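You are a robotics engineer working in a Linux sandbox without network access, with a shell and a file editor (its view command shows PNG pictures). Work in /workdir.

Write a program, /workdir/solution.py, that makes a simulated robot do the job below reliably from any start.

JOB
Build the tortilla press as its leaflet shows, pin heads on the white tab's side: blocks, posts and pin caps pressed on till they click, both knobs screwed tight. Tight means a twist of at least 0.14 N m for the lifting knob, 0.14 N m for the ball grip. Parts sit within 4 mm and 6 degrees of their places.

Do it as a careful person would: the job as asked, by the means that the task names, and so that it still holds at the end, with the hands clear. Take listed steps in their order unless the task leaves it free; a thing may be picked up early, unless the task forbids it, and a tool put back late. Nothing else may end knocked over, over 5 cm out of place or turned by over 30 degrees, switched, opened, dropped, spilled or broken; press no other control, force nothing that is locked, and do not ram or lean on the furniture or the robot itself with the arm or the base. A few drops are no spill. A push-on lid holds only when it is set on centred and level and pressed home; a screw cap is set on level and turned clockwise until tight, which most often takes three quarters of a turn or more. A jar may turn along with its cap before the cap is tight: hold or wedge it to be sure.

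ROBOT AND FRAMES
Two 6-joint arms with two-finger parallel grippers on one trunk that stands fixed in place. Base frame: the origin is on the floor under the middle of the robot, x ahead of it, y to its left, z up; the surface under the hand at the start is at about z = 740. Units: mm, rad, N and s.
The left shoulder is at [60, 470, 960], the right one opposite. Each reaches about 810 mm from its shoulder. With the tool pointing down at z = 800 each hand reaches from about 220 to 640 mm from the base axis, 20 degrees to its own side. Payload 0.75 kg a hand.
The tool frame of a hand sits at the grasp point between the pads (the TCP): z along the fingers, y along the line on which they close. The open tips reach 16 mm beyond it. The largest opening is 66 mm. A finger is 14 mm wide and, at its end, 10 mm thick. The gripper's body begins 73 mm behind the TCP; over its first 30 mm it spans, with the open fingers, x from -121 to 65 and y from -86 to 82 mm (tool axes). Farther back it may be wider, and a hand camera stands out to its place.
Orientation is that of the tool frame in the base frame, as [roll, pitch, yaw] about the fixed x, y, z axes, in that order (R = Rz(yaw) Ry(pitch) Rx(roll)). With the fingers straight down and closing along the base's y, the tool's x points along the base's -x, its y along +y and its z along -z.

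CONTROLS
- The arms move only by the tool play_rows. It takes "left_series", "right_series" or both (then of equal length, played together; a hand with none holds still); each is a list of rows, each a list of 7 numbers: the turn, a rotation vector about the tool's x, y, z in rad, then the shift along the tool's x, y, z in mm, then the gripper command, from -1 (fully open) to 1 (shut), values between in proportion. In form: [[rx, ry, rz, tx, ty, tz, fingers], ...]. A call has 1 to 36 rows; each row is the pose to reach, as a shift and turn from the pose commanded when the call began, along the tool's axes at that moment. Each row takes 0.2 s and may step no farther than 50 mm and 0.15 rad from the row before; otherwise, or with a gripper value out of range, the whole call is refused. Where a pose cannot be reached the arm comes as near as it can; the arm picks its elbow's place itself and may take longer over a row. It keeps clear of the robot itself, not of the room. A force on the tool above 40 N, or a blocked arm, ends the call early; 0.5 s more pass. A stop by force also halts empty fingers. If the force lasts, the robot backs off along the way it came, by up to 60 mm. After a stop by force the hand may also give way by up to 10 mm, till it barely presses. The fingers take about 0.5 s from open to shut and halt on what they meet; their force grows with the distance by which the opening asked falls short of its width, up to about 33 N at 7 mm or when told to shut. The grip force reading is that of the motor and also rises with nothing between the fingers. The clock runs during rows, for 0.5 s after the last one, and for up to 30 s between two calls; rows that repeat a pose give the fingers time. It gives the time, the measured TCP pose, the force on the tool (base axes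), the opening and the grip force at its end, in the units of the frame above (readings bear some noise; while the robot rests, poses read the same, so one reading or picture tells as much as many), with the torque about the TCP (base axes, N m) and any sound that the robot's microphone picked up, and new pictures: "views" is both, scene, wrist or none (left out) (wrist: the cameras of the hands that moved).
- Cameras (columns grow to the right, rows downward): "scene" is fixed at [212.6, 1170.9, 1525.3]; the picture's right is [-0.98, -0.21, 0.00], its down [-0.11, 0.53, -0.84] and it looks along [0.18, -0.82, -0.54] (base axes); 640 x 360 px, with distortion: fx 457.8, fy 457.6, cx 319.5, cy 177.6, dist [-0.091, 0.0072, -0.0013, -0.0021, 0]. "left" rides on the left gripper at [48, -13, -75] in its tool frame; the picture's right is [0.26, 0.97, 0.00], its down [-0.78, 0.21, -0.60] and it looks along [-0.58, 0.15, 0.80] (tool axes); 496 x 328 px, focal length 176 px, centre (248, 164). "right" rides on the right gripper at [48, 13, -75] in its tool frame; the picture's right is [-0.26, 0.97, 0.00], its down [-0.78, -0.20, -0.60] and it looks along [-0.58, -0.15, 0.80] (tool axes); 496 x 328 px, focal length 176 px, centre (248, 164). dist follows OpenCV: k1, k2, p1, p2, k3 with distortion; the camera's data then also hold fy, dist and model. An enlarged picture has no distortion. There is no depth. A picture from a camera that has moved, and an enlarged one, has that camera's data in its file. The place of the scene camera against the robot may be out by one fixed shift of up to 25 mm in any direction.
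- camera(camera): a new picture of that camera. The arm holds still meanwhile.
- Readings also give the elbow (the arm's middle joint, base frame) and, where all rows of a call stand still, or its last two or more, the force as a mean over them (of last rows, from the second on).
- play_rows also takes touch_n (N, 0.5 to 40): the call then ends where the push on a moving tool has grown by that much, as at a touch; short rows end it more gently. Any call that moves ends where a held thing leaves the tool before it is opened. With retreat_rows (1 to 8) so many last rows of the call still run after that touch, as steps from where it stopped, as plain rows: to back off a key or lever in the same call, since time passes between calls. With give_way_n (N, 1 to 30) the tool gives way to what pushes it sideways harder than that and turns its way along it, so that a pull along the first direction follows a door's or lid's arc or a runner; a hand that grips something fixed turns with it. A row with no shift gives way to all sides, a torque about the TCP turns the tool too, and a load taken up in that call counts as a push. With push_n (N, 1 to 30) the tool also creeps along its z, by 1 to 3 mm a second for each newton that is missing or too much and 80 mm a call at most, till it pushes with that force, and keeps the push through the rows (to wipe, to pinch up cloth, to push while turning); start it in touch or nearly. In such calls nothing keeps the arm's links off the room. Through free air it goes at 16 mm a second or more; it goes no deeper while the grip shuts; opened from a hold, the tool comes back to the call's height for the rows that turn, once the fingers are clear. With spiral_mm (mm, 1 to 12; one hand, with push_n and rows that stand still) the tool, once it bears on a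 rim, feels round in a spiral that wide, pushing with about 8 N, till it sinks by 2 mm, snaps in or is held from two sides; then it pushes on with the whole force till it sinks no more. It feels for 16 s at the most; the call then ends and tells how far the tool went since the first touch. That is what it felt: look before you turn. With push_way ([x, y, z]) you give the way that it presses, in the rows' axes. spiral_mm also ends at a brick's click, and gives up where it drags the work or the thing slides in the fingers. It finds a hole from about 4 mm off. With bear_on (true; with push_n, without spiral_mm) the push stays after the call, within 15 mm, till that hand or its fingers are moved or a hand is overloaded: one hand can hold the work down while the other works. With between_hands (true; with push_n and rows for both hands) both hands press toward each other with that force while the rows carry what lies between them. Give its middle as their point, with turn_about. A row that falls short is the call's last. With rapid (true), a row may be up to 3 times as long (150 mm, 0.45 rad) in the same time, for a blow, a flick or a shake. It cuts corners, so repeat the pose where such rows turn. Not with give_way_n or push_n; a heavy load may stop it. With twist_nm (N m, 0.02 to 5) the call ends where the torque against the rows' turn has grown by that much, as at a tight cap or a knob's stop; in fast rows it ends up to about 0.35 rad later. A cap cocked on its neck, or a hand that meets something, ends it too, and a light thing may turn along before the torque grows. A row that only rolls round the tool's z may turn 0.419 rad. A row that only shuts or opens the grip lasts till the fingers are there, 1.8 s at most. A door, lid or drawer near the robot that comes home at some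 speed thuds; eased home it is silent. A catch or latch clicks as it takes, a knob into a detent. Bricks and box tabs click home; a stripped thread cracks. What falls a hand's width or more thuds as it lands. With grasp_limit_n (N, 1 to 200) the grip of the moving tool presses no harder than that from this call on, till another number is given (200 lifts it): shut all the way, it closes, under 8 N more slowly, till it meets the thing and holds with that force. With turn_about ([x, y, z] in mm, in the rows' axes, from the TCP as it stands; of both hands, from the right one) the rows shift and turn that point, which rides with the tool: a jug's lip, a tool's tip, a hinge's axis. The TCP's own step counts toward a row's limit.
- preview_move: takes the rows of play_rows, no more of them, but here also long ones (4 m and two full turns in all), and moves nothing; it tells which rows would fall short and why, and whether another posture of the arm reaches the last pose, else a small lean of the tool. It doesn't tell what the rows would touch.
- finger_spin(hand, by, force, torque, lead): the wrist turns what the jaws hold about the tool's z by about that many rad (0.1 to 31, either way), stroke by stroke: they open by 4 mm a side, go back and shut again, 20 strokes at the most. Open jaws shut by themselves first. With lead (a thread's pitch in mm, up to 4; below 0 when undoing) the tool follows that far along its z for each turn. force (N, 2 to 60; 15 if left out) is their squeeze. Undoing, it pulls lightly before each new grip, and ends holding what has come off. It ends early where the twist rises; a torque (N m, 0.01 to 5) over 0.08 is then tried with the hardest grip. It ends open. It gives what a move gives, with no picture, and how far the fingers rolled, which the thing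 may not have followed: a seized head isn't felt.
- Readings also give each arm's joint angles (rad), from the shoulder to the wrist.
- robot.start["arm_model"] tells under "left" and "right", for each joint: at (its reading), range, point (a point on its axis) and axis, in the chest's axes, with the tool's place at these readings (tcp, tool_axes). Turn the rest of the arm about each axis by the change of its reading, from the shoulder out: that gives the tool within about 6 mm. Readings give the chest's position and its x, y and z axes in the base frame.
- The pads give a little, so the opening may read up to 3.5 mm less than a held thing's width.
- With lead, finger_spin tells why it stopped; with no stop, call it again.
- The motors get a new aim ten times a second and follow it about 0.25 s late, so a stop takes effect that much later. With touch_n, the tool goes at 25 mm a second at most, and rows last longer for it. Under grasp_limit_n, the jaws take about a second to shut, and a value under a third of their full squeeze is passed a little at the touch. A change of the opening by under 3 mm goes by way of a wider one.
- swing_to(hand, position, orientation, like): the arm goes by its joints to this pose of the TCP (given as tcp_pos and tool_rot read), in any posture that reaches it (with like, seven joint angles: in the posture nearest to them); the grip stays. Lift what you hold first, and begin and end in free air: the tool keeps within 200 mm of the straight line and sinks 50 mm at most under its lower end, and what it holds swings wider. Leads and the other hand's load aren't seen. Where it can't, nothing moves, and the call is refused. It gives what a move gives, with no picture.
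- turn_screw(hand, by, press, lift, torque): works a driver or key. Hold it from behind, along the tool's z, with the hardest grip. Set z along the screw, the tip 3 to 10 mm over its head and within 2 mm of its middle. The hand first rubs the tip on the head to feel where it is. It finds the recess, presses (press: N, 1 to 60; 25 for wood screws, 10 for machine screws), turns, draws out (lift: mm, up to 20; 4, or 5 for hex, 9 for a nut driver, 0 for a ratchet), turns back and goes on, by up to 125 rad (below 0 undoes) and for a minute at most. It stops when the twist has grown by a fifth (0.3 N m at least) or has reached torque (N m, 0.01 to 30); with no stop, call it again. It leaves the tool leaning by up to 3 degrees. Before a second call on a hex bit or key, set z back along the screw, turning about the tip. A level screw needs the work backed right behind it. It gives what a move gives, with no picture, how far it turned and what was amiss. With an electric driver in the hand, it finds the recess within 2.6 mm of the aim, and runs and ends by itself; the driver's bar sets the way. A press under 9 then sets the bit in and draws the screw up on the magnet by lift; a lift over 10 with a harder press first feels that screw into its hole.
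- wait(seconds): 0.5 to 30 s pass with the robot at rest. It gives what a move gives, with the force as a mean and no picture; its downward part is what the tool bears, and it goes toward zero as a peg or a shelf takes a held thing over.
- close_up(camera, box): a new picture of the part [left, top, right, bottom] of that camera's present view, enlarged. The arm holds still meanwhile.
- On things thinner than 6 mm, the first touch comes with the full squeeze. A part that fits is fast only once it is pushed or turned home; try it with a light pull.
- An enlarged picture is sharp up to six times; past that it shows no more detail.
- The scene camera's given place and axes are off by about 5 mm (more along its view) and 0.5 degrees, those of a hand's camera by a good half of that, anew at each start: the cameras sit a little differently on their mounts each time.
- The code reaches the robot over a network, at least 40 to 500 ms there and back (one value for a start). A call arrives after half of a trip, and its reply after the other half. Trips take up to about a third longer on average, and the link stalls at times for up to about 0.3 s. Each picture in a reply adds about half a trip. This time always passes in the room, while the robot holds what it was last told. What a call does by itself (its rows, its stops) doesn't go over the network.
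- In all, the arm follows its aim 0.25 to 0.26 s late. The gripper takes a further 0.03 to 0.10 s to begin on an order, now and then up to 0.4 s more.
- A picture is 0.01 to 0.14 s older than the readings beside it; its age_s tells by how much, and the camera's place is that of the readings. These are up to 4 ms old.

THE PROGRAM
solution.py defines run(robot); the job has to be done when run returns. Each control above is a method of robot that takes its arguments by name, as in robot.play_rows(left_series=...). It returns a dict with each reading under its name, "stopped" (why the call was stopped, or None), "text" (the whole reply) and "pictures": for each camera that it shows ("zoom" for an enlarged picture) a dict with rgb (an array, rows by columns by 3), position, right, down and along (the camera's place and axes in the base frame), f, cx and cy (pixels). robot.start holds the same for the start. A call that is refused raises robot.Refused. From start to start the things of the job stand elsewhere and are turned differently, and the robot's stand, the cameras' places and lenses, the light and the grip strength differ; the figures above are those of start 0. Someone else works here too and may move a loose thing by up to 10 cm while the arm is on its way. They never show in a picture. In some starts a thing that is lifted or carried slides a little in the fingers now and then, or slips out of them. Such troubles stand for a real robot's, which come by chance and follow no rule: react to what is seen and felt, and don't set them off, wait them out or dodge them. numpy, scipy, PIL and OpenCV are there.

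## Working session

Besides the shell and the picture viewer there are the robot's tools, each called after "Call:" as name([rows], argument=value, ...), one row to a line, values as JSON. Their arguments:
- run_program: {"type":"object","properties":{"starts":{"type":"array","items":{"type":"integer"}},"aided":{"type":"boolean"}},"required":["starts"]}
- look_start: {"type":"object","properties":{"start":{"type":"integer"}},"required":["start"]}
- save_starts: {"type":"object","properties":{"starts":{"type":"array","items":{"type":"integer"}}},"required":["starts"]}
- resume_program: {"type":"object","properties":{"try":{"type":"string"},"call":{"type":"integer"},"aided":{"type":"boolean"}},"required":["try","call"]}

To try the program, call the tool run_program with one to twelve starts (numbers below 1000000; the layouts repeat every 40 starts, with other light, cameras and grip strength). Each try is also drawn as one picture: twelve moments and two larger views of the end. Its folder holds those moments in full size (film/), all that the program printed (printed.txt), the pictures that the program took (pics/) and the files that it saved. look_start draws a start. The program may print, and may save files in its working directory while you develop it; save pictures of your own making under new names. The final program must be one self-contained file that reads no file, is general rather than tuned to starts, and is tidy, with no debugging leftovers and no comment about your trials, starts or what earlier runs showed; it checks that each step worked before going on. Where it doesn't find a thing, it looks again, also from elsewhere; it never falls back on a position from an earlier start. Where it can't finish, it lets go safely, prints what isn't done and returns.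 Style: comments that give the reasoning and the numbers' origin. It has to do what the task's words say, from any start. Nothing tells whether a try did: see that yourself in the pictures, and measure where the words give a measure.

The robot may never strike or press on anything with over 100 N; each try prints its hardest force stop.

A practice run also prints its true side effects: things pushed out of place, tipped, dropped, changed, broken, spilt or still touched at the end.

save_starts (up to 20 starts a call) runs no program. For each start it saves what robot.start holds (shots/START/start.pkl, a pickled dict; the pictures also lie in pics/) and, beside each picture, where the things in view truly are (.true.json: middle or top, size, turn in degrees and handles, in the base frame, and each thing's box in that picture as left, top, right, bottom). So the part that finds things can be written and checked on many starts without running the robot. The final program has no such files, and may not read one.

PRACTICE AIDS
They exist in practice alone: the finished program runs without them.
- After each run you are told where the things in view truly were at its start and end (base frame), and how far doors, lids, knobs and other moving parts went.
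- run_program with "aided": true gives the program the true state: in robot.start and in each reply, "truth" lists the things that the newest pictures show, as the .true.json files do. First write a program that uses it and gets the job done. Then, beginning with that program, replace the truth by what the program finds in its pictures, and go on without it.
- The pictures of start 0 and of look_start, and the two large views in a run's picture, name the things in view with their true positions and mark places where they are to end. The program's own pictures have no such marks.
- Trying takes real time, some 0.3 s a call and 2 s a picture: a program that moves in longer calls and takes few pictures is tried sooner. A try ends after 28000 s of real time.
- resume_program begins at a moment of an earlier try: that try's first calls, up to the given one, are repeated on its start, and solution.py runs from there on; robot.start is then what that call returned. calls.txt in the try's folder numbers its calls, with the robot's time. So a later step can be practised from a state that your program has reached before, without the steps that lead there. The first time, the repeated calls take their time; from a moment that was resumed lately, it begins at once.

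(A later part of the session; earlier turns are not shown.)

Call:
run_program(starts=[164,168,185,204,149,167,135,141,147,131,137,139])

```text
start 164: the program ran to its end; ended at 1901 s after 1231 calls; force stops 0; side effects: none; picture: runs/043_start164/film.png
truly, at the start (base frame, mm): press base middle [428.0, 129.0, 756.0], turned 93.0 degrees; pressing disc middle [561.0, 402.0, 751.0], turned 178.0 degrees; top plate middle [363.0, 374.0, 759.0], turned -80.0 degrees; press lever middle [573.0, 167.0, 756.0], turned -89.0 degrees; long pin middle [501.0, -53.0, 758.0], turned 84.0 degrees; short pin middle [487.0, -85.0, 758.0], turned 84.0 degrees; hinge block middle [371.0, -109.0, 753.0], turned -17.0 degrees; hinge block middle [300.0, -56.0, 753.0], turned -57.0 degrees; lever post middle [619.0, -29.0, 773.0], turned -113.0 degrees; lever post middle [601.0, -198.0, 773.0], turned 90.0 degrees; pin cap middle [490.0, -119.0, 757.0], turned 84.0 degrees; pin cap middle [486.0, -153.0, 757.0], turned 84.0 degrees; lifting knob middle [292.0, 2.0, 750.0], turned 50.0 degrees; ball grip middle [361.0, -193.0, 759.0], turned 118.0 degrees; pin rest middle [492.0, -102.0, 748.0], turned -96.0 degrees
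truly, at the end (base frame, mm): press base middle [363.0, 26.0, 756.0], turned 85.0 degrees; pressing disc middle [379.0, 26.0, 770.0], turned 83.0 degrees; top plate middle [361.0, 11.0, 783.0], turned 85.0 degrees; press lever middle [362.0, 17.0, 818.0], turned 84.0 degrees; long pin middle [356.0, -64.0, 772.0], turned -96.0 degrees; short pin middle [373.0, 119.0, 811.0], turned -95.0 degrees; hinge block middle [384.0, -68.0, 775.0], turned -95.0 degrees; hinge block middle [324.0, -62.0, 775.0], turned -95.0 degrees; lever post middle [352.0, 120.0, 795.0], turned -95.0 degrees; lever post middle [390.0, 116.0, 795.0], turned 85.0 degrees; pin cap middle [308.0, -60.0, 772.0], turned -96.0 degrees; pin cap middle [336.0, 122.0, 811.0], turned -95.0 degrees; lifting knob middle [418.0, 62.0, 792.0], turned 113.0 degrees; ball grip middle [351.0, -80.0, 842.0], turned 133.0 degrees; sieve disc middle [350.0, 585.0, 751.0], turned 90.0 degrees; mill paddle middle [485.0, 580.0, 786.0], turned 120.0 degrees
lay the plate on: the plate doesn't go in
push the long pin in: the base is not where it was
The tortilla press is built.
calls 1231 clock 1901.2 real 1930 cpu 258

start 168: the program ran to its end; ended at 1690 s after 1096 calls; force stops 0; side effects: none; picture: runs/043_start168/film.png
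truly, at the start (base frame, mm): press base middle [357.0, 122.0, 756.0], turned 90.0 degrees; pressing disc middle [536.0, 365.0, 751.0], turned 7.0 degrees; top plate middle [355.0, 385.0, 759.0], turned -84.0 degrees; press lever middle [571.0, 105.0, 756.0], turned -96.0 degrees; long pin middle [549.0, -49.0, 758.0], turned 96.0 degrees; short pin middle [542.0, -84.0, 758.0], turned 96.0 degrees; hinge block middle [319.0, -148.0, 753.0], turned 45.0 degrees; hinge block middle [427.0, -186.0, 753.0], turned -180.0 degrees; lever post middle [482.0, 51.0, 773.0], turned -104.0 degrees; lever post middle [434.0, -97.0, 773.0], turned -90.0 degrees; pin cap middle [552.0, -116.0, 757.0], turned 96.0 degrees; pin cap middle [556.0, -150.0, 757.0], turned 96.0 degrees; lifting knob middle [380.0, -80.0, 750.0], turned 34.0 degrees; ball grip middle [649.0, -183.0, 759.0], turned 100.0 degrees; pin rest middle [551.0, -99.0, 748.0], turned -84.0 degrees; tortilla press leaflet middle [781.0, 82.0, 873.0], turned -90.0 degrees
truly, at the end (base frame, mm): press base middle [375.0, 65.0, 756.0], turned 108.0 degrees; pressing disc middle [392.0, 70.0, 770.0], turned 107.0 degrees; top plate middle [379.0, 51.0, 783.0], turned 108.0 degrees; press lever middle [378.0, 56.0, 818.0], turned 107.0 degrees; long pin middle [404.0, -22.0, 772.0], turned -72.0 degrees; short pin middle [349.0, 153.0, 811.0], turned -73.0 degrees; hinge block middle [374.0, -32.0, 775.0], turned -73.0 degrees; hinge block middle [432.0, -14.0, 775.0], turned 109.0 degrees; lever post middle [329.0, 147.0, 795.0], turned -72.0 degrees; lever post middle [366.0, 159.0, 795.0], turned -72.0 degrees; pin cap middle [359.0, -37.0, 772.0], turned -72.0 degrees; pin cap middle [314.0, 142.0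, 811.0], turned -73.0 degrees; lifting knob middle [412.0, 120.0, 792.0], turned -114.0 degrees; ball grip middle [407.0, -37.0, 842.0], turned -116.0 degrees; sieve disc middle [350.0, 585.0, 751.0], turned 90.0 degrees; mill paddle middle [485.0, 580.0, 786.0], turned 120.0 degrees
The tortilla press is built.
calls 1096 clock 1690.2 real 1625 cpu 123

start 185: the program ran to its end; ended at 2161 s after 1435 calls; force stops 0; side effects: none; picture: runs/043_start185/film.png
truly, at the start (base frame, mm): press base middle [440.0, 203.0, 756.0], turned 96.0 degrees; pressing disc middle [565.0, 481.0, 751.0], turned -87.0 degrees; top plate middle [374.0, 458.0, 759.0], turned 91.0 degrees; press lever middle [550.0, 218.0, 756.0], turned -90.0 degrees; long pin middle [537.0, 39.0, 758.0], turned 85.0 degrees; short pin middle [523.0, 6.0, 758.0], turned 85.0 degrees; hinge block middle [339.0, 57.0, 753.0], turned -177.0 degrees; hinge block middle [534.0, -116.0, 753.0], turned -14.0 degrees; lever post middle [408.0, -91.0, 773.0], turned -134.0 degrees; lever post middle [598.0, 138.0, 773.0], turned 40.0 degrees; pin cap middle [527.0, -28.0, 757.0], turned 85.0 degrees; pin cap middle [525.0, -62.0, 757.0], turned 85.0 degrees; lifting knob middle [347.0, -107.0, 750.0], turned -1.0 degrees; ball grip middle [331.0, -20.0, 759.0], turned -28.0 degrees; pin rest middle [529.0, -11.0, 748.0], turned -95.0 degrees; tortilla press leaflet middle [755.0, 138.0, 873.0], turned -86.0 degrees
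truly, at the end (base frame, mm): press base middle [354.0, 128.0, 756.0], turned 92.0 degrees; pressing disc middle [372.0, 129.0, 770.0], turned 92.0 degrees; top plate middle [355.0, 113.0, 783.0], turned 91.0 degrees; press lever middle [356.0, 117.0, 818.0], turned 92.0 degrees; long pin middle [359.0, 37.0, 772.0], turned -88.0 degrees; short pin middle [352.0, 220.0, 811.0], turned -87.0 degrees; hinge block middle [327.0, 35.0, 775.0], turned -88.0 degrees; hinge block middle [387.0, 37.0, 775.0], turned -88.0 degrees; lever post middle [370.0, 221.0, 795.0], turned 94.0 degrees; lever post middle [332.0, 219.0, 795.0], turned -88.0 degrees; pin cap middle [312.0, 35.0, 772.0], turned -88.0 degrees; pin cap middle [316.0, 218.0, 811.0], turned -87.0 degrees; lifting knob middle [406.0, 170.0, 792.0], turned -29.0 degrees; ball grip middle [359.0, 19.0, 842.0], turned 44.0 degrees; sieve disc middle [350.0, 685.0, 751.0], turned 90.0 degrees; mill paddle middle [485.0, 680.0, 786.0], turned 120.0 degrees
press block 1 on: the block is not where it was
lay the lever between the posts: the lever has slid in the fingers
press cap 1 on: the cap doesn't go in
make sure of the blocks and posts: something is in the hand's way
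The tortilla press is built.
calls 1435 clock 2161.2 real 2353 cpu 212

start 204: the program ran to its end; ended at 1807 s after 1046 calls; force stops 0; side effects: none; picture: runs/043_start204/film.png
truly, at the start (base frame, mm): press base middle [428.0, 129.0, 756.0], turned 93.0 degrees; pressing disc middle [561.0, 402.0, 751.0], turned 178.0 degrees; top plate middle [363.0, 374.0, 759.0], turned -80.0 degrees; press lever middle [573.0, 167.0, 756.0], turned -89.0 degrees; long pin middle [501.0, -53.0, 758.0], turned 84.0 degrees; short pin middle [487.0, -85.0, 758.0], turned 84.0 degrees; hinge block middle [371.0, -109.0, 753.0], turned -17.0 degrees; hinge block middle [300.0, -56.0, 753.0], turned -57.0 degrees; lever post middle [619.0, -29.0, 773.0], turned -113.0 degrees; lever post middle [601.0, -198.0, 773.0], turned 90.0 degrees; pin cap middle [490.0, -119.0, 757.0], turned 84.0 degrees; pin cap middle [486.0, -153.0, 757.0], turned 84.0 degrees; lifting knob middle [292.0, 2.0, 750.0], turned 50.0 degrees; ball grip middle [361.0, -193.0, 759.0], turned 118.0 degrees; pin rest middle [492.0, -102.0, 748.0], turned -96.0 degrees
truly, at the end (base frame, mm): press base middle [417.0, 69.0, 756.0], turned 22.0 degrees; pressing disc middle [422.0, 55.0, 770.0], turned 23.0 degrees; top plate middle [403.0, 65.0, 783.0], turned 23.0 degrees; press lever middle [408.0, 66.0, 818.0], turned 22.0 degrees; long pin middle [333.0, 33.0, 772.0], turned -158.0 degrees; short pin middle [503.0, 103.0, 811.0], turned -158.0 degrees; hinge block middle [343.0, 7.0, 775.0], turned 22.0 degrees; hinge block middle [320.0, 62.0, 775.0], turned -158.0 degrees; lever post middle [495.0, 121.0, 795.0], turned -158.0 degrees; lever post middle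 [509.0, 86.0, 795.0], turned -158.0 degrees; pin cap middle [490.0, 136.0, 811.0], turned -158.0 degrees; lifting knob middle [475.0, 39.0, 792.0], turned -86.0 degrees; ball grip middle [318.0, 30.0, 842.0], turned 26.0 degrees; sieve disc middle [350.0, 585.0, 751.0], turned 90.0 degrees; mill paddle middle [485.0, 580.0, 786.0], turned 120.0 degrees; thumb nut middle [505.0, 670.0, 749.0], turned 90.0 degrees
push the long pin in: the base is not where it was
press cap 2 on: the cap is not where it was
The tortilla press is built.
calls 1046 clock 1807.1 real 1765 cpu 172

start 149: the program ran to its end; ended at 1545 s after 957 calls; force stops 0; side effects: none; picture: runs/043_start149/film.png
truly, at the start (base frame, mm): press base middle [425.0, 221.0, 756.0], turned -82.0 degrees; pressing disc middle [529.0, 442.0, 751.0], turned -89.0 degrees; top plate middle [353.0, 479.0, 759.0], turned -86.0 degrees; press lever middle [585.0, 209.0, 756.0], turned -77.0 degrees; long pin middle [547.0, 35.0, 758.0], turned 107.0 degrees; short pin middle [546.0, -1.0, 758.0], turned 107.0 degrees; hinge block middle [296.0, -68.0, 753.0], turned 95.0 degrees; hinge block middle [415.0, 30.0, 753.0], turned 117.0 degrees; lever post middle [300.0, -13.0, 773.0], turned -177.0 degrees; lever post middle [302.0, 50.0, 773.0], turned 101.0 degrees; pin cap middle [563.0, -31.0, 757.0], turned 107.0 degrees; pin cap middle [572.0, -64.0, 757.0], turned 107.0 degrees; lifting knob middle [355.0, -90.0, 750.0], turned 129.0 degrees; ball grip middle [356.0, 38.0, 759.0], turned 116.0 degrees; pin rest middle [558.0, -15.0, 748.0], turned -73.0 degrees; tortilla press leaflet middle [751.0, 203.0, 873.0], turned -90.0 degrees
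truly, at the end (base frame, mm): press base middle [392.0, 119.0, 756.0], turned -50.0 degrees; pressing disc middle [381.0, 109.0, 770.0], turned -50.0 degrees; top plate middle [382.0, 130.0, 783.0], turned -50.0 degrees; press lever middle [386.0, 127.0, 818.0], turned -50.0 degrees; long pin middle [332.0, 189.0, 772.0], turned 130.0 degrees; short pin middle [450.0, 47.0, 811.0], turned 130.0 degrees; hinge block middle [310.0, 171.0, 775.0], turned -50.0 degrees; hinge block middle [356.0, 209.0, 775.0], turned 130.0 degrees; lever post middle [437.0, 37.0, 795.0], turned -49.0 degrees; lever post middle [466.0, 61.0, 795.0], turned 130.0 degrees; pin cap middle [478.0, 71.0, 811.0], turned 130.0 degrees; pin cap middle [368.0, 219.0, 772.0], turned 130.0 degrees; lifting knob middle [378.0, 54.0, 792.0], turned 41.0 degrees; ball grip middle [323.0, 202.0, 842.0], turned 62.0 degrees; sieve disc middle [350.0, 685.0, 751.0], turned 90.0 degrees; mill paddle middle [485.0, 680.0, 786.0], turned 120.0 degrees
The tortilla press is built.
calls 957 clock 1544.5 real 1533 cpu 134

start 167: the program ran to its end; ended at 1685 s after 989 calls; force stops 0; side effects: none; picture: runs/043_start167/film.png
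truly, at the start (base frame, mm): press base middle [418.0, 113.0, 756.0], turned -92.0 degrees; pressing disc middle [673.0, 372.0, 751.0], turned 87.0 degrees; top plate middle [410.0, 391.0, 759.0], turned -89.0 degrees; press lever middle [556.0, 181.0, 756.0], turned -90.0 degrees; long pin middle [529.0, -60.0, 758.0], turned 90.0 degrees; short pin middle [518.0, -94.0, 758.0], turned 90.0 degrees; hinge block middle [348.0, -51.0, 753.0], turned -12.0 degrees; hinge block middle [289.0, -20.0, 753.0], turned -88.0 degrees; lever post middle [616.0, -126.0, 773.0], turned 54.0 degrees; lever post middle [396.0, -166.0, 773.0], turned 73.0 degrees; pin cap middle [525.0, -127.0, 757.0], turned 90.0 degrees; pin cap middle [525.0, -161.0, 757.0], turned 90.0 degrees; lifting knob middle [361.0, -113.0, 750.0], turned 84.0 degrees; ball grip middle [492.0, -212.0, 759.0], turned 75.0 degrees; pin rest middle [525.0, -110.0, 748.0], turned -90.0 degrees
truly, at the end (base frame, mm): press base middle [405.0, 110.0, 756.0], turned -42.0 degrees; pressing disc middle [395.0, 97.0, 770.0], turned -41.0 degrees; top plate middle [394.0, 121.0, 783.0], turned -42.0 degrees; press lever middle [396.0, 116.0, 818.0], turned -42.0 degrees; long pin middle [336.0, 170.0, 772.0], turned 139.0 degrees; short pin middle [472.0, 47.0, 811.0], turned 138.0 degrees; hinge block middle [356.0, 193.0, 775.0], turned 139.0 degrees; hinge block middle [316.0, 149.0, 775.0], turned -42.0 degrees; lever post middle [461.0, 34.0, 795.0], turned 138.0 degrees; lever post middle [486.0, 62.0, 795.0], turned -42.0 degrees; pin cap middle [496.0, 74.0, 811.0], turned 138.0 degrees; pin cap middle [367.0, 206.0, 772.0], turned 139.0 degrees; lifting knob middle [402.0, 45.0, 792.0], turned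 -112.0 degrees; ball grip middle [324.0, 181.0, 842.0], turned 12.0 degrees; sieve disc middle [350.0, 585.0, 751.0], turned 90.0 degrees; mill paddle middle [485.0, 580.0, 786.0], turned 120.0 degrees
lay the disc in: the disc slipped out of the fingers
lay the disc in: the arm was stopped: stopped in row 1 (left hand): the held thing left the tool; the commanded pose is now the measured one
The tortilla press is built.
calls 989 clock 1684.5 real 1621 cpu 123

start 135: the program ran to its end; ended at 2181 s after 1095 calls; force stops 0; side effects: none; picture: runs/043_start135/film.png
truly, at the start (base frame, mm): press base middle [352.0, 147.0, 756.0], turned -85.0 degrees; pressing disc middle [505.0, 401.0, 751.0], turned -81.0 degrees; top plate middle [314.0, 388.0, 759.0], turned -81.0 degrees; press lever middle [476.0, 150.0, 756.0], turned -91.0 degrees; long pin middle [479.0, -9.0, 758.0], turned 90.0 degrees; short pin middle [468.0, -43.0, 758.0], turned 90.0 degrees; hinge block middle [351.0, -87.0, 753.0], turned -169.0 degrees; hinge block middle [348.0, -42.0, 753.0], turned -148.0 degrees; lever post middle [584.0, 139.0, 773.0], turned -145.0 degrees; lever post middle [585.0, 79.0, 773.0], turned 166.0 degrees; pin cap middle [475.0, -77.0, 757.0], turned 90.0 degrees; pin cap middle [475.0, -111.0, 757.0], turned 90.0 degrees; lifting knob middle [272.0, -64.0, 750.0], turned 154.0 degrees; ball grip middle [579.0, -60.0, 759.0], turned 14.0 degrees; pin rest middle [475.0, -60.0, 748.0], turned -90.0 degrees; tortilla press leaflet middle [722.0, 187.0, 873.0], turned -89.0 degrees
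truly, at the end (base frame, mm): press base middle [295.0, -19.0, 756.0], turned -91.0 degrees; pressing disc middle [280.0, -19.0, 770.0], turned -91.0 degrees; top plate middle [295.0, -1.0, 783.0], turned -91.0 degrees; press lever middle [293.0, -7.0, 818.0], turned -91.0 degrees; long pin middle [289.0, 74.0, 772.0], turned 89.0 degrees; short pin middle [291.0, -110.0, 811.0], turned 89.0 degrees; hinge block middle [267.0, 74.0, 775.0], turned 89.0 degrees; hinge block middle [327.0, 72.0, 775.0], turned 90.0 degrees; lever post middle [312.0, -111.0, 795.0], turned -91.0 degrees; lever post middle [274.0, -111.0, 795.0], turned 89.0 degrees; pin cap middle [346.0, 76.0, 770.0], turned 94.0 degrees; pin cap middle [327.0, -111.0, 811.0], turned 89.0 degrees; lifting knob middle [242.0, -56.0, 792.0], turned 73.0 degrees; ball grip middle [294.0, 91.0, 842.0], turned -65.0 degrees; mill paddle middle [435.0, 630.0, 786.0], turned 120.0 degrees; sieve disc middle [300.0, 635.0, 751.0], turned 90.0 degrees
The tortilla press is built.
calls 1095 clock 2180.3 real 2036 cpu 169

start 141: the program ran to its end; ended at 1919 s after 980 calls; force stops 0; side effects: none; picture: runs/043_start141/film.png
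truly, at the start (base frame, mm): press base middle [386.0, 165.0, 756.0], turned -95.0 degrees; pressing disc middle [518.0, 416.0, 751.0], turned -85.0 degrees; top plate middle [320.0, 404.0, 759.0], turned -96.0 degrees; press lever middle [515.0, 143.0, 756.0], turned -90.0 degrees; long pin middle [479.0, -9.0, 758.0], turned 90.0 degrees; short pin middle [468.0, -43.0, 758.0], turned 90.0 degrees; hinge block middle [372.0, -134.0, 753.0], turned -77.0 degrees; hinge block middle [285.0, -125.0, 753.0], turned 92.0 degrees; lever post middle [358.0, -16.0, 773.0], turned 168.0 degrees; lever post middle [576.0, 53.0, 773.0], turned 119.0 degrees; pin cap middle [475.0, -77.0, 757.0], turned 90.0 degrees; pin cap middle [475.0, -111.0, 757.0], turned 90.0 degrees; lifting knob middle [335.0, -67.0, 750.0], turned -145.0 degrees; ball grip middle [283.0, -46.0, 759.0], turned -115.0 degrees; pin rest middle [475.0, -60.0, 748.0], turned -90.0 degrees
truly, at the end (base frame, mm): press base middle [309.0, -43.0, 756.0], turned -87.0 degrees; pressing disc middle [294.0, -43.0, 770.0], turned -87.0 degrees; top plate middle [307.0, -27.0, 783.0], turned -87.0 degrees; press lever middle [308.0, -30.0, 818.0], turned -87.0 degrees; long pin middle [302.0, 49.0, 772.0], turned 93.0 degrees; short pin middle [312.0, -134.0, 811.0], turned 93.0 degrees; hinge block middle [334.0, 51.0, 775.0], turned -87.0 degrees; hinge block middle [274.0, 48.0, 775.0], turned 93.0 degrees; lever post middle [333.0, -134.0, 795.0], turned -87.0 degrees; lever post middle [295.0, -136.0, 795.0], turned 93.0 degrees; pin cap middle [348.0, -132.0, 811.0], turned 93.0 degrees; pin cap middle [349.0, 52.0, 772.0], turned 93.0 degrees; lifting knob middle [258.0, -86.0, 792.0], turned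 36.0 degrees; ball grip middle [304.0, 67.0, 842.0], turned -99.0 degrees; mill paddle middle [435.0, 630.0, 786.0], turned 120.0 degrees; sieve disc middle [300.0, 635.0, 751.0], turned 90.0 degrees
The tortilla press is built.
calls 980 clock 1918.6 real 1866 cpu 185

start 147: the program ran to its end; ended at 1517 s after 992 calls; force stops 0; side effects: none; picture: runs/043_start147/film.png
truly, at the start (base frame, mm): press base middle [422.0, 169.0, 756.0], turned -96.0 degrees; pressing disc middle [549.0, 390.0, 751.0], turned -90.0 degrees; top plate middle [376.0, 398.0, 759.0], turned -86.0 degrees; press lever middle [580.0, 177.0, 756.0], turned -105.0 degrees; long pin middle [527.0, 0.0, 758.0], turned 102.0 degrees; short pin middle [524.0, -36.0, 758.0], turned 102.0 degrees; hinge block middle [377.0, -9.0, 753.0], turned -71.0 degrees; hinge block middle [376.0, -69.0, 753.0], turned 152.0 degrees; lever post middle [314.0, -42.0, 773.0], turned -77.0 degrees; lever post middle [403.0, -136.0, 773.0], turned -143.0 degrees; pin cap middle [538.0, -67.0, 757.0], turned 102.0 degrees; pin cap middle [545.0, -100.0, 757.0], turned 102.0 degrees; lifting knob middle [460.0, -168.0, 750.0], turned 170.0 degrees; ball grip middle [297.0, 18.0, 759.0], turned -87.0 degrees; pin rest middle [534.0, -50.0, 748.0], turned -78.0 degrees; tortilla press leaflet middle [758.0, 171.0, 873.0], turned -94.0 degrees
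truly, at the end (base frame, mm): press base middle [418.0, 165.0, 756.0], turned -34.0 degrees; pressing disc middle [409.0, 153.0, 770.0], turned -34.0 degrees; top plate middle [406.0, 173.0, 783.0], turned -34.0 degrees; press lever middle [410.0, 170.0, 818.0], turned -34.0 degrees; long pin middle [342.0, 215.0, 772.0], turned 146.0 degrees; short pin middle [494.0, 112.0, 811.0], turned 146.0 degrees; hinge block middle [359.0, 242.0, 775.0], turned 146.0 degrees; hinge block middle [325.0, 192.0, 775.0], turned -35.0 degrees; lever post middle [505.0, 129.0, 795.0], turned -34.0 degrees; lever post middle [483.0, 98.0, 795.0], turned 146.0 degrees; pin cap middle [514.0, 142.0, 811.0], turned 146.0 degrees; pin cap middle [368.0, 255.0, 772.0], turned 146.0 degrees; lifting knob middle [423.0, 99.0, 792.0], turned 165.0 degrees; ball grip middle [329.0, 225.0, 842.0], turned -148.0 degrees; sieve disc middle [350.0, 635.0, 751.0], turned 90.0 degrees; mill paddle middle [485.0, 630.0, 786.0], turned 120.0 degrees
The tortilla press is built.
calls 992 clock 1516.5 real 1535 cpu 121

start 131: the program ran to its end; ended at 2034 s after 1110 calls; force stops 0; side effects: none; picture: runs/043_start131/film.png
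truly, at the start (base frame, mm): press base middle [354.0, 96.0, 756.0], turned -94.0 degrees; pressing disc middle [586.0, 365.0, 751.0], turned -91.0 degrees; top plate middle [360.0, 346.0, 759.0], turned -76.0 degrees; press lever middle [493.0, 113.0, 756.0], turned -95.0 degrees; long pin middle [583.0, -45.0, 758.0], turned 94.0 degrees; short pin middle [574.0, -79.0, 758.0], turned 94.0 degrees; hinge block middle [446.0, -66.0, 753.0], turned 0.0 degrees; hinge block middle [548.0, 62.0, 753.0], turned 45.0 degrees; lever post middle [480.0, -118.0, 773.0], turned 5.0 degrees; lever post middle [615.0, -204.0, 773.0], turned 49.0 degrees; pin cap middle [583.0, -112.0, 757.0], turned 94.0 degrees; pin cap middle [586.0, -146.0, 757.0], turned 94.0 degrees; lifting knob middle [555.0, -206.0, 750.0], turned 120.0 degrees; ball grip middle [383.0, -74.0, 759.0], turned 35.0 degrees; pin rest middle [582.0, -95.0, 748.0], turned -86.0 degrees
truly, at the end (base frame, mm): press base middle [412.0, 115.0, 756.0], turned -46.0 degrees; pressing disc middle [401.0, 102.0, 770.0], turned -46.0 degrees; top plate middle [402.0, 127.0, 783.0], turned -45.0 degrees; press lever middle [405.0, 123.0, 818.0], turned -46.0 degrees; long pin middle [347.0, 180.0, 772.0], turned 135.0 degrees; short pin middle [475.0, 48.0, 811.0], turned 134.0 degrees; hinge block middle [369.0, 202.0, 775.0], turned -44.0 degrees; hinge block middle [326.0, 160.0, 775.0], turned -45.0 degrees; lever post middle [490.0, 62.0, 795.0], turned -46.0 degrees; lever post middle [463.0, 36.0, 795.0], turned 134.0 degrees; pin cap middle [381.0, 213.0, 772.0], turned 135.0 degrees; lifting knob middle [405.0, 50.0, 792.0], turned 106.0 degrees; ball grip middle [337.0, 193.0, 842.0], turned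 -35.0 degrees; sieve disc middle [350.0, 585.0, 751.0], turned 90.0 degrees; mill paddle middle [485.0, 580.0, 786.0], turned 120.0 degrees; thumb nut middle [505.0, 670.0, 749.0], turned 90.0 degrees
The tortilla press is built.
calls 1110 clock 2033.3 real 1912 cpu 161

start 137: the program ran to its end; ended at 1753 s after 991 calls; force stops 0; side effects: none; picture: runs/043_start137/film.png
truly, at the start (base frame, mm): press base middle [372.0, 121.0, 756.0], turned -91.0 degrees; pressing disc middle [590.0, 350.0, 751.0], turned -10.0 degrees; top plate middle [360.0, 391.0, 759.0], turned -80.0 degrees; press lever middle [577.0, 121.0, 756.0], turned -86.0 degrees; long pin middle [544.0, -56.0, 758.0], turned 75.0 degrees; short pin middle [525.0, -86.0, 758.0], turned 75.0 degrees; hinge block middle [338.0, -70.0, 753.0], turned 26.0 degrees; hinge block middle [508.0, 19.0, 753.0], turned 114.0 degrees; lever post middle [406.0, -83.0, 773.0], turned 33.0 degrees; lever post middle [377.0, -151.0, 773.0], turned 171.0 degrees; pin cap middle [523.0, -120.0, 757.0], turned 75.0 degrees; pin cap middle [514.0, -153.0, 757.0], turned 75.0 degrees; lifting knob middle [542.0, -217.0, 750.0], turned 82.0 degrees; ball grip middle [321.0, -204.0, 759.0], turned 152.0 degrees; pin rest middle [527.0, -104.0, 748.0], turned -105.0 degrees
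truly, at the end (base frame, mm): press base middle [429.0, 136.0, 756.0], turned -41.0 degrees; pressing disc middle [419.0, 124.0, 770.0], turned -42.0 degrees; top plate middle [417.0, 146.0, 783.0], turned -41.0 degrees; press lever middle [422.0, 143.0, 818.0], turned -42.0 degrees; long pin middle [358.0, 196.0, 772.0], turned 140.0 degrees; short pin middle [497.0, 75.0, 811.0], turned 138.0 degrees; hinge block middle [379.0, 219.0, 775.0], turned -41.0 degrees; hinge block middle [340.0, 174.0, 775.0], turned -41.0 degrees; lever post middle [511.0, 90.0, 795.0], turned 140.0 degrees; lever post middle [486.0, 61.0, 795.0], turned 139.0 degrees; pin cap middle [522.0, 102.0, 811.0], turned 138.0 degrees; pin cap middle [389.0, 232.0, 772.0], turned 140.0 degrees; lifting knob middle [426.0, 70.0, 792.0], turned -28.0 degrees; ball grip middle [349.0, 208.0, 842.0], turned 88.0 degrees; sieve disc middle [350.0, 585.0, 751.0], turned 90.0 degrees; mill paddle middle [485.0, 580.0, 786.0], turned 120.0 degrees
press block 2 on: the block is not where it was
The tortilla press is built.
calls 991 clock 1752.5 real 1732 cpu 179

start 139: the program ran to its end; ended at 1536 s after 1013 calls; force stops 0; side effects: none; picture: runs/043_start139/film.png
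truly, at the start (base frame, mm): press base middle [435.0, 104.0, 756.0], turned -95.0 degrees; pressing disc middle [568.0, 406.0, 751.0], turned 2.0 degrees; top plate middle [383.0, 374.0, 759.0], turned -93.0 degrees; press lever middle [582.0, 130.0, 756.0], turned -90.0 degrees; long pin middle [529.0, -60.0, 758.0], turned 90.0 degrees; short pin middle [518.0, -94.0, 758.0], turned 90.0 degrees; hinge block middle [625.0, -128.0, 753.0], turned -59.0 degrees; hinge block middle [298.0, -57.0, 753.0], turned 97.0 degrees; lever post middle [565.0, -216.0, 773.0], turned -88.0 degrees; lever post middle [419.0, -116.0, 773.0], turned -157.0 degrees; pin cap middle [525.0, -127.0, 757.0], turned 90.0 degrees; pin cap middle [525.0, -161.0, 757.0], turned 90.0 degrees; lifting knob middle [305.0, 69.0, 750.0], turned 75.0 degrees; ball grip middle [319.0, -134.0, 759.0], turned 24.0 degrees; pin rest middle [525.0, -110.0, 748.0], turned -90.0 degrees
truly, at the end (base frame, mm): press base middle [442.0, 161.0, 756.0], turned -36.0 degrees; pressing disc middle [434.0, 148.0, 770.0], turned -36.0 degrees; top plate middle [431.0, 170.0, 783.0], turned -35.0 degrees; press lever middle [436.0, 167.0, 818.0], turned -36.0 degrees; long pin middle [367.0, 213.0, 772.0], turned 145.0 degrees; short pin middle [517.0, 106.0, 811.0], turned 144.0 degrees; hinge block middle [350.0, 190.0, 775.0], turned -35.0 degrees; hinge block middle [385.0, 238.0, 775.0], turned -36.0 degrees; lever post middle [506.0, 91.0, 795.0], turned -34.0 degrees; lever post middle [528.0, 122.0, 795.0], turned -34.0 degrees; pin cap middle [538.0, 135.0, 811.0], turned 144.0 degrees; pin cap middle [395.0, 251.0, 772.0], turned 145.0 degrees; lifting knob middle [447.0, 95.0, 792.0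], turned 30.0 degrees; ball grip middle [357.0, 224.0, 842.0], turned -123.0 degrees; sieve disc middle [350.0, 585.0, 751.0], turned 90.0 degrees; mill paddle middle [485.0, 580.0, 786.0], turned 120.0 degrees
lay the plate on: the plate slipped out of the fingers
The tortilla press is built.
calls 1013 clock 1535.6 real 1564 cpu 119
```

```bash
cd /workdir; cat dev/check.py; grep -n '#### \|heard' runs/043_start135/trace.txt | cut -c1-200 | tail -50
```

```text
"""Reads 'N: press base middle [...], turned ...; ...' lines; prints each part's offset from its place."""
import sys,re,numpy as np
# middles in the base's frame (x hinge->posts, tab to -y), z absolute
NOM={'pressing disc':[(0,-16,770)],'top plate':[(-15.7,0,783)],'press lever':[(-10.5,0,818)],'long pin':[(-92,-1,772)],'short pin':[(92,-1,811)],
 'hinge block':[(-92,30,775),(-92,-30,775)],'lever post':[(92,19,795),(92,-19,795)],'pin cap':[(-92,46.5,772),(92,35.5,811)],
 'lifting knob':[(40,-51.9,792)],'ball grip':[(-107.8,0,842)]}
for line in sys.stdin:
    it=[(n.strip(),np.array(eval(p)),float(t)) for n,p,t in re.findall(r'([a-z ]+) middle (\[[^\]]*\]), turned (-?[\d.]+)',line)]
    if not it: continue
    _,b,yaw=next(x for x in it if x[0]=='press base')
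    # the yaw is rounded to a degree: take it from the fixed parts
    fx=[x for x in it if x[0] in('hinge block','lever post')]
    best=None
    for y in yaw+np.arange(-.5,.51,.05):
        c,s=np.cos(np.radians(y)),np.sin(np.radians(y)); R=np.array([[c,s],[-s,c]])
        e=sum(min(np.linalg.norm(R@(p-b)[:2]-n[:2]) for n in NOM[k])**2 for k,p,_ in fx)
        if best is None or e<best[0]: best=e,R
    R=best[1]; out=[];worst=0;wa=0;cnt=0
    for k,p,t in it:
        if k not in NOM: continue
        q=np.r_[R@(p-b)[:2],p[2]]; d=min((q-n for n in NOM[k]),key=np.linalg.norm); a=(t-yaw+90)%180-90 if k not in('lifting knob','ball grip') else 0
        cnt+=1; worst=max(worst,np.linalg.norm(d)); wa=max(wa,abs(a))
        if np.linalg.norm(d)>1.8 or abs(a)>2: out.append(f'{k} {d.round(1)} {a:.0f}deg')
    print(line.split(':')[0][:12],f'parts {cnt}/13 worst {worst:.1f} mm {wa:.0f} deg |','; '.join(out))
1:   0    0.0 #### step survey
88:  93  114.3 #### step upright 0
113: 115  160.9   > play_rows {} heard: snap
117: 117  165.0 #### step upright 1
141: 137  201.8   > play_rows {} heard: snap
145: 139  205.8 #### step upright 2
169: 161  246.9   > play_rows {} heard: snap
173: 163  250.9 #### step upright 3
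197: 183  284.3   > play_rows {} heard: snap
201: 185  288.4 #### step disc
230: 212  336.2 #### step plate
272: 253  408.2 #### step pin plate
521: 282  508.0 #### step pin plate
648: 371  669.1 #### step knob knob plate
791: 492  927.5 #### step lever
840: 532 1000.8 #### step pin lever
931: 592 1101.4 #### step cap
1151: 633 1199.4 #### step cap
1437: 825 1608.9 #### step cap
1497: 872 1709.7    > play_rows {} heard: snap
1504: 877 1720.4 #### step knob ball lever
1750:1067 2123.2 #### step finish
```

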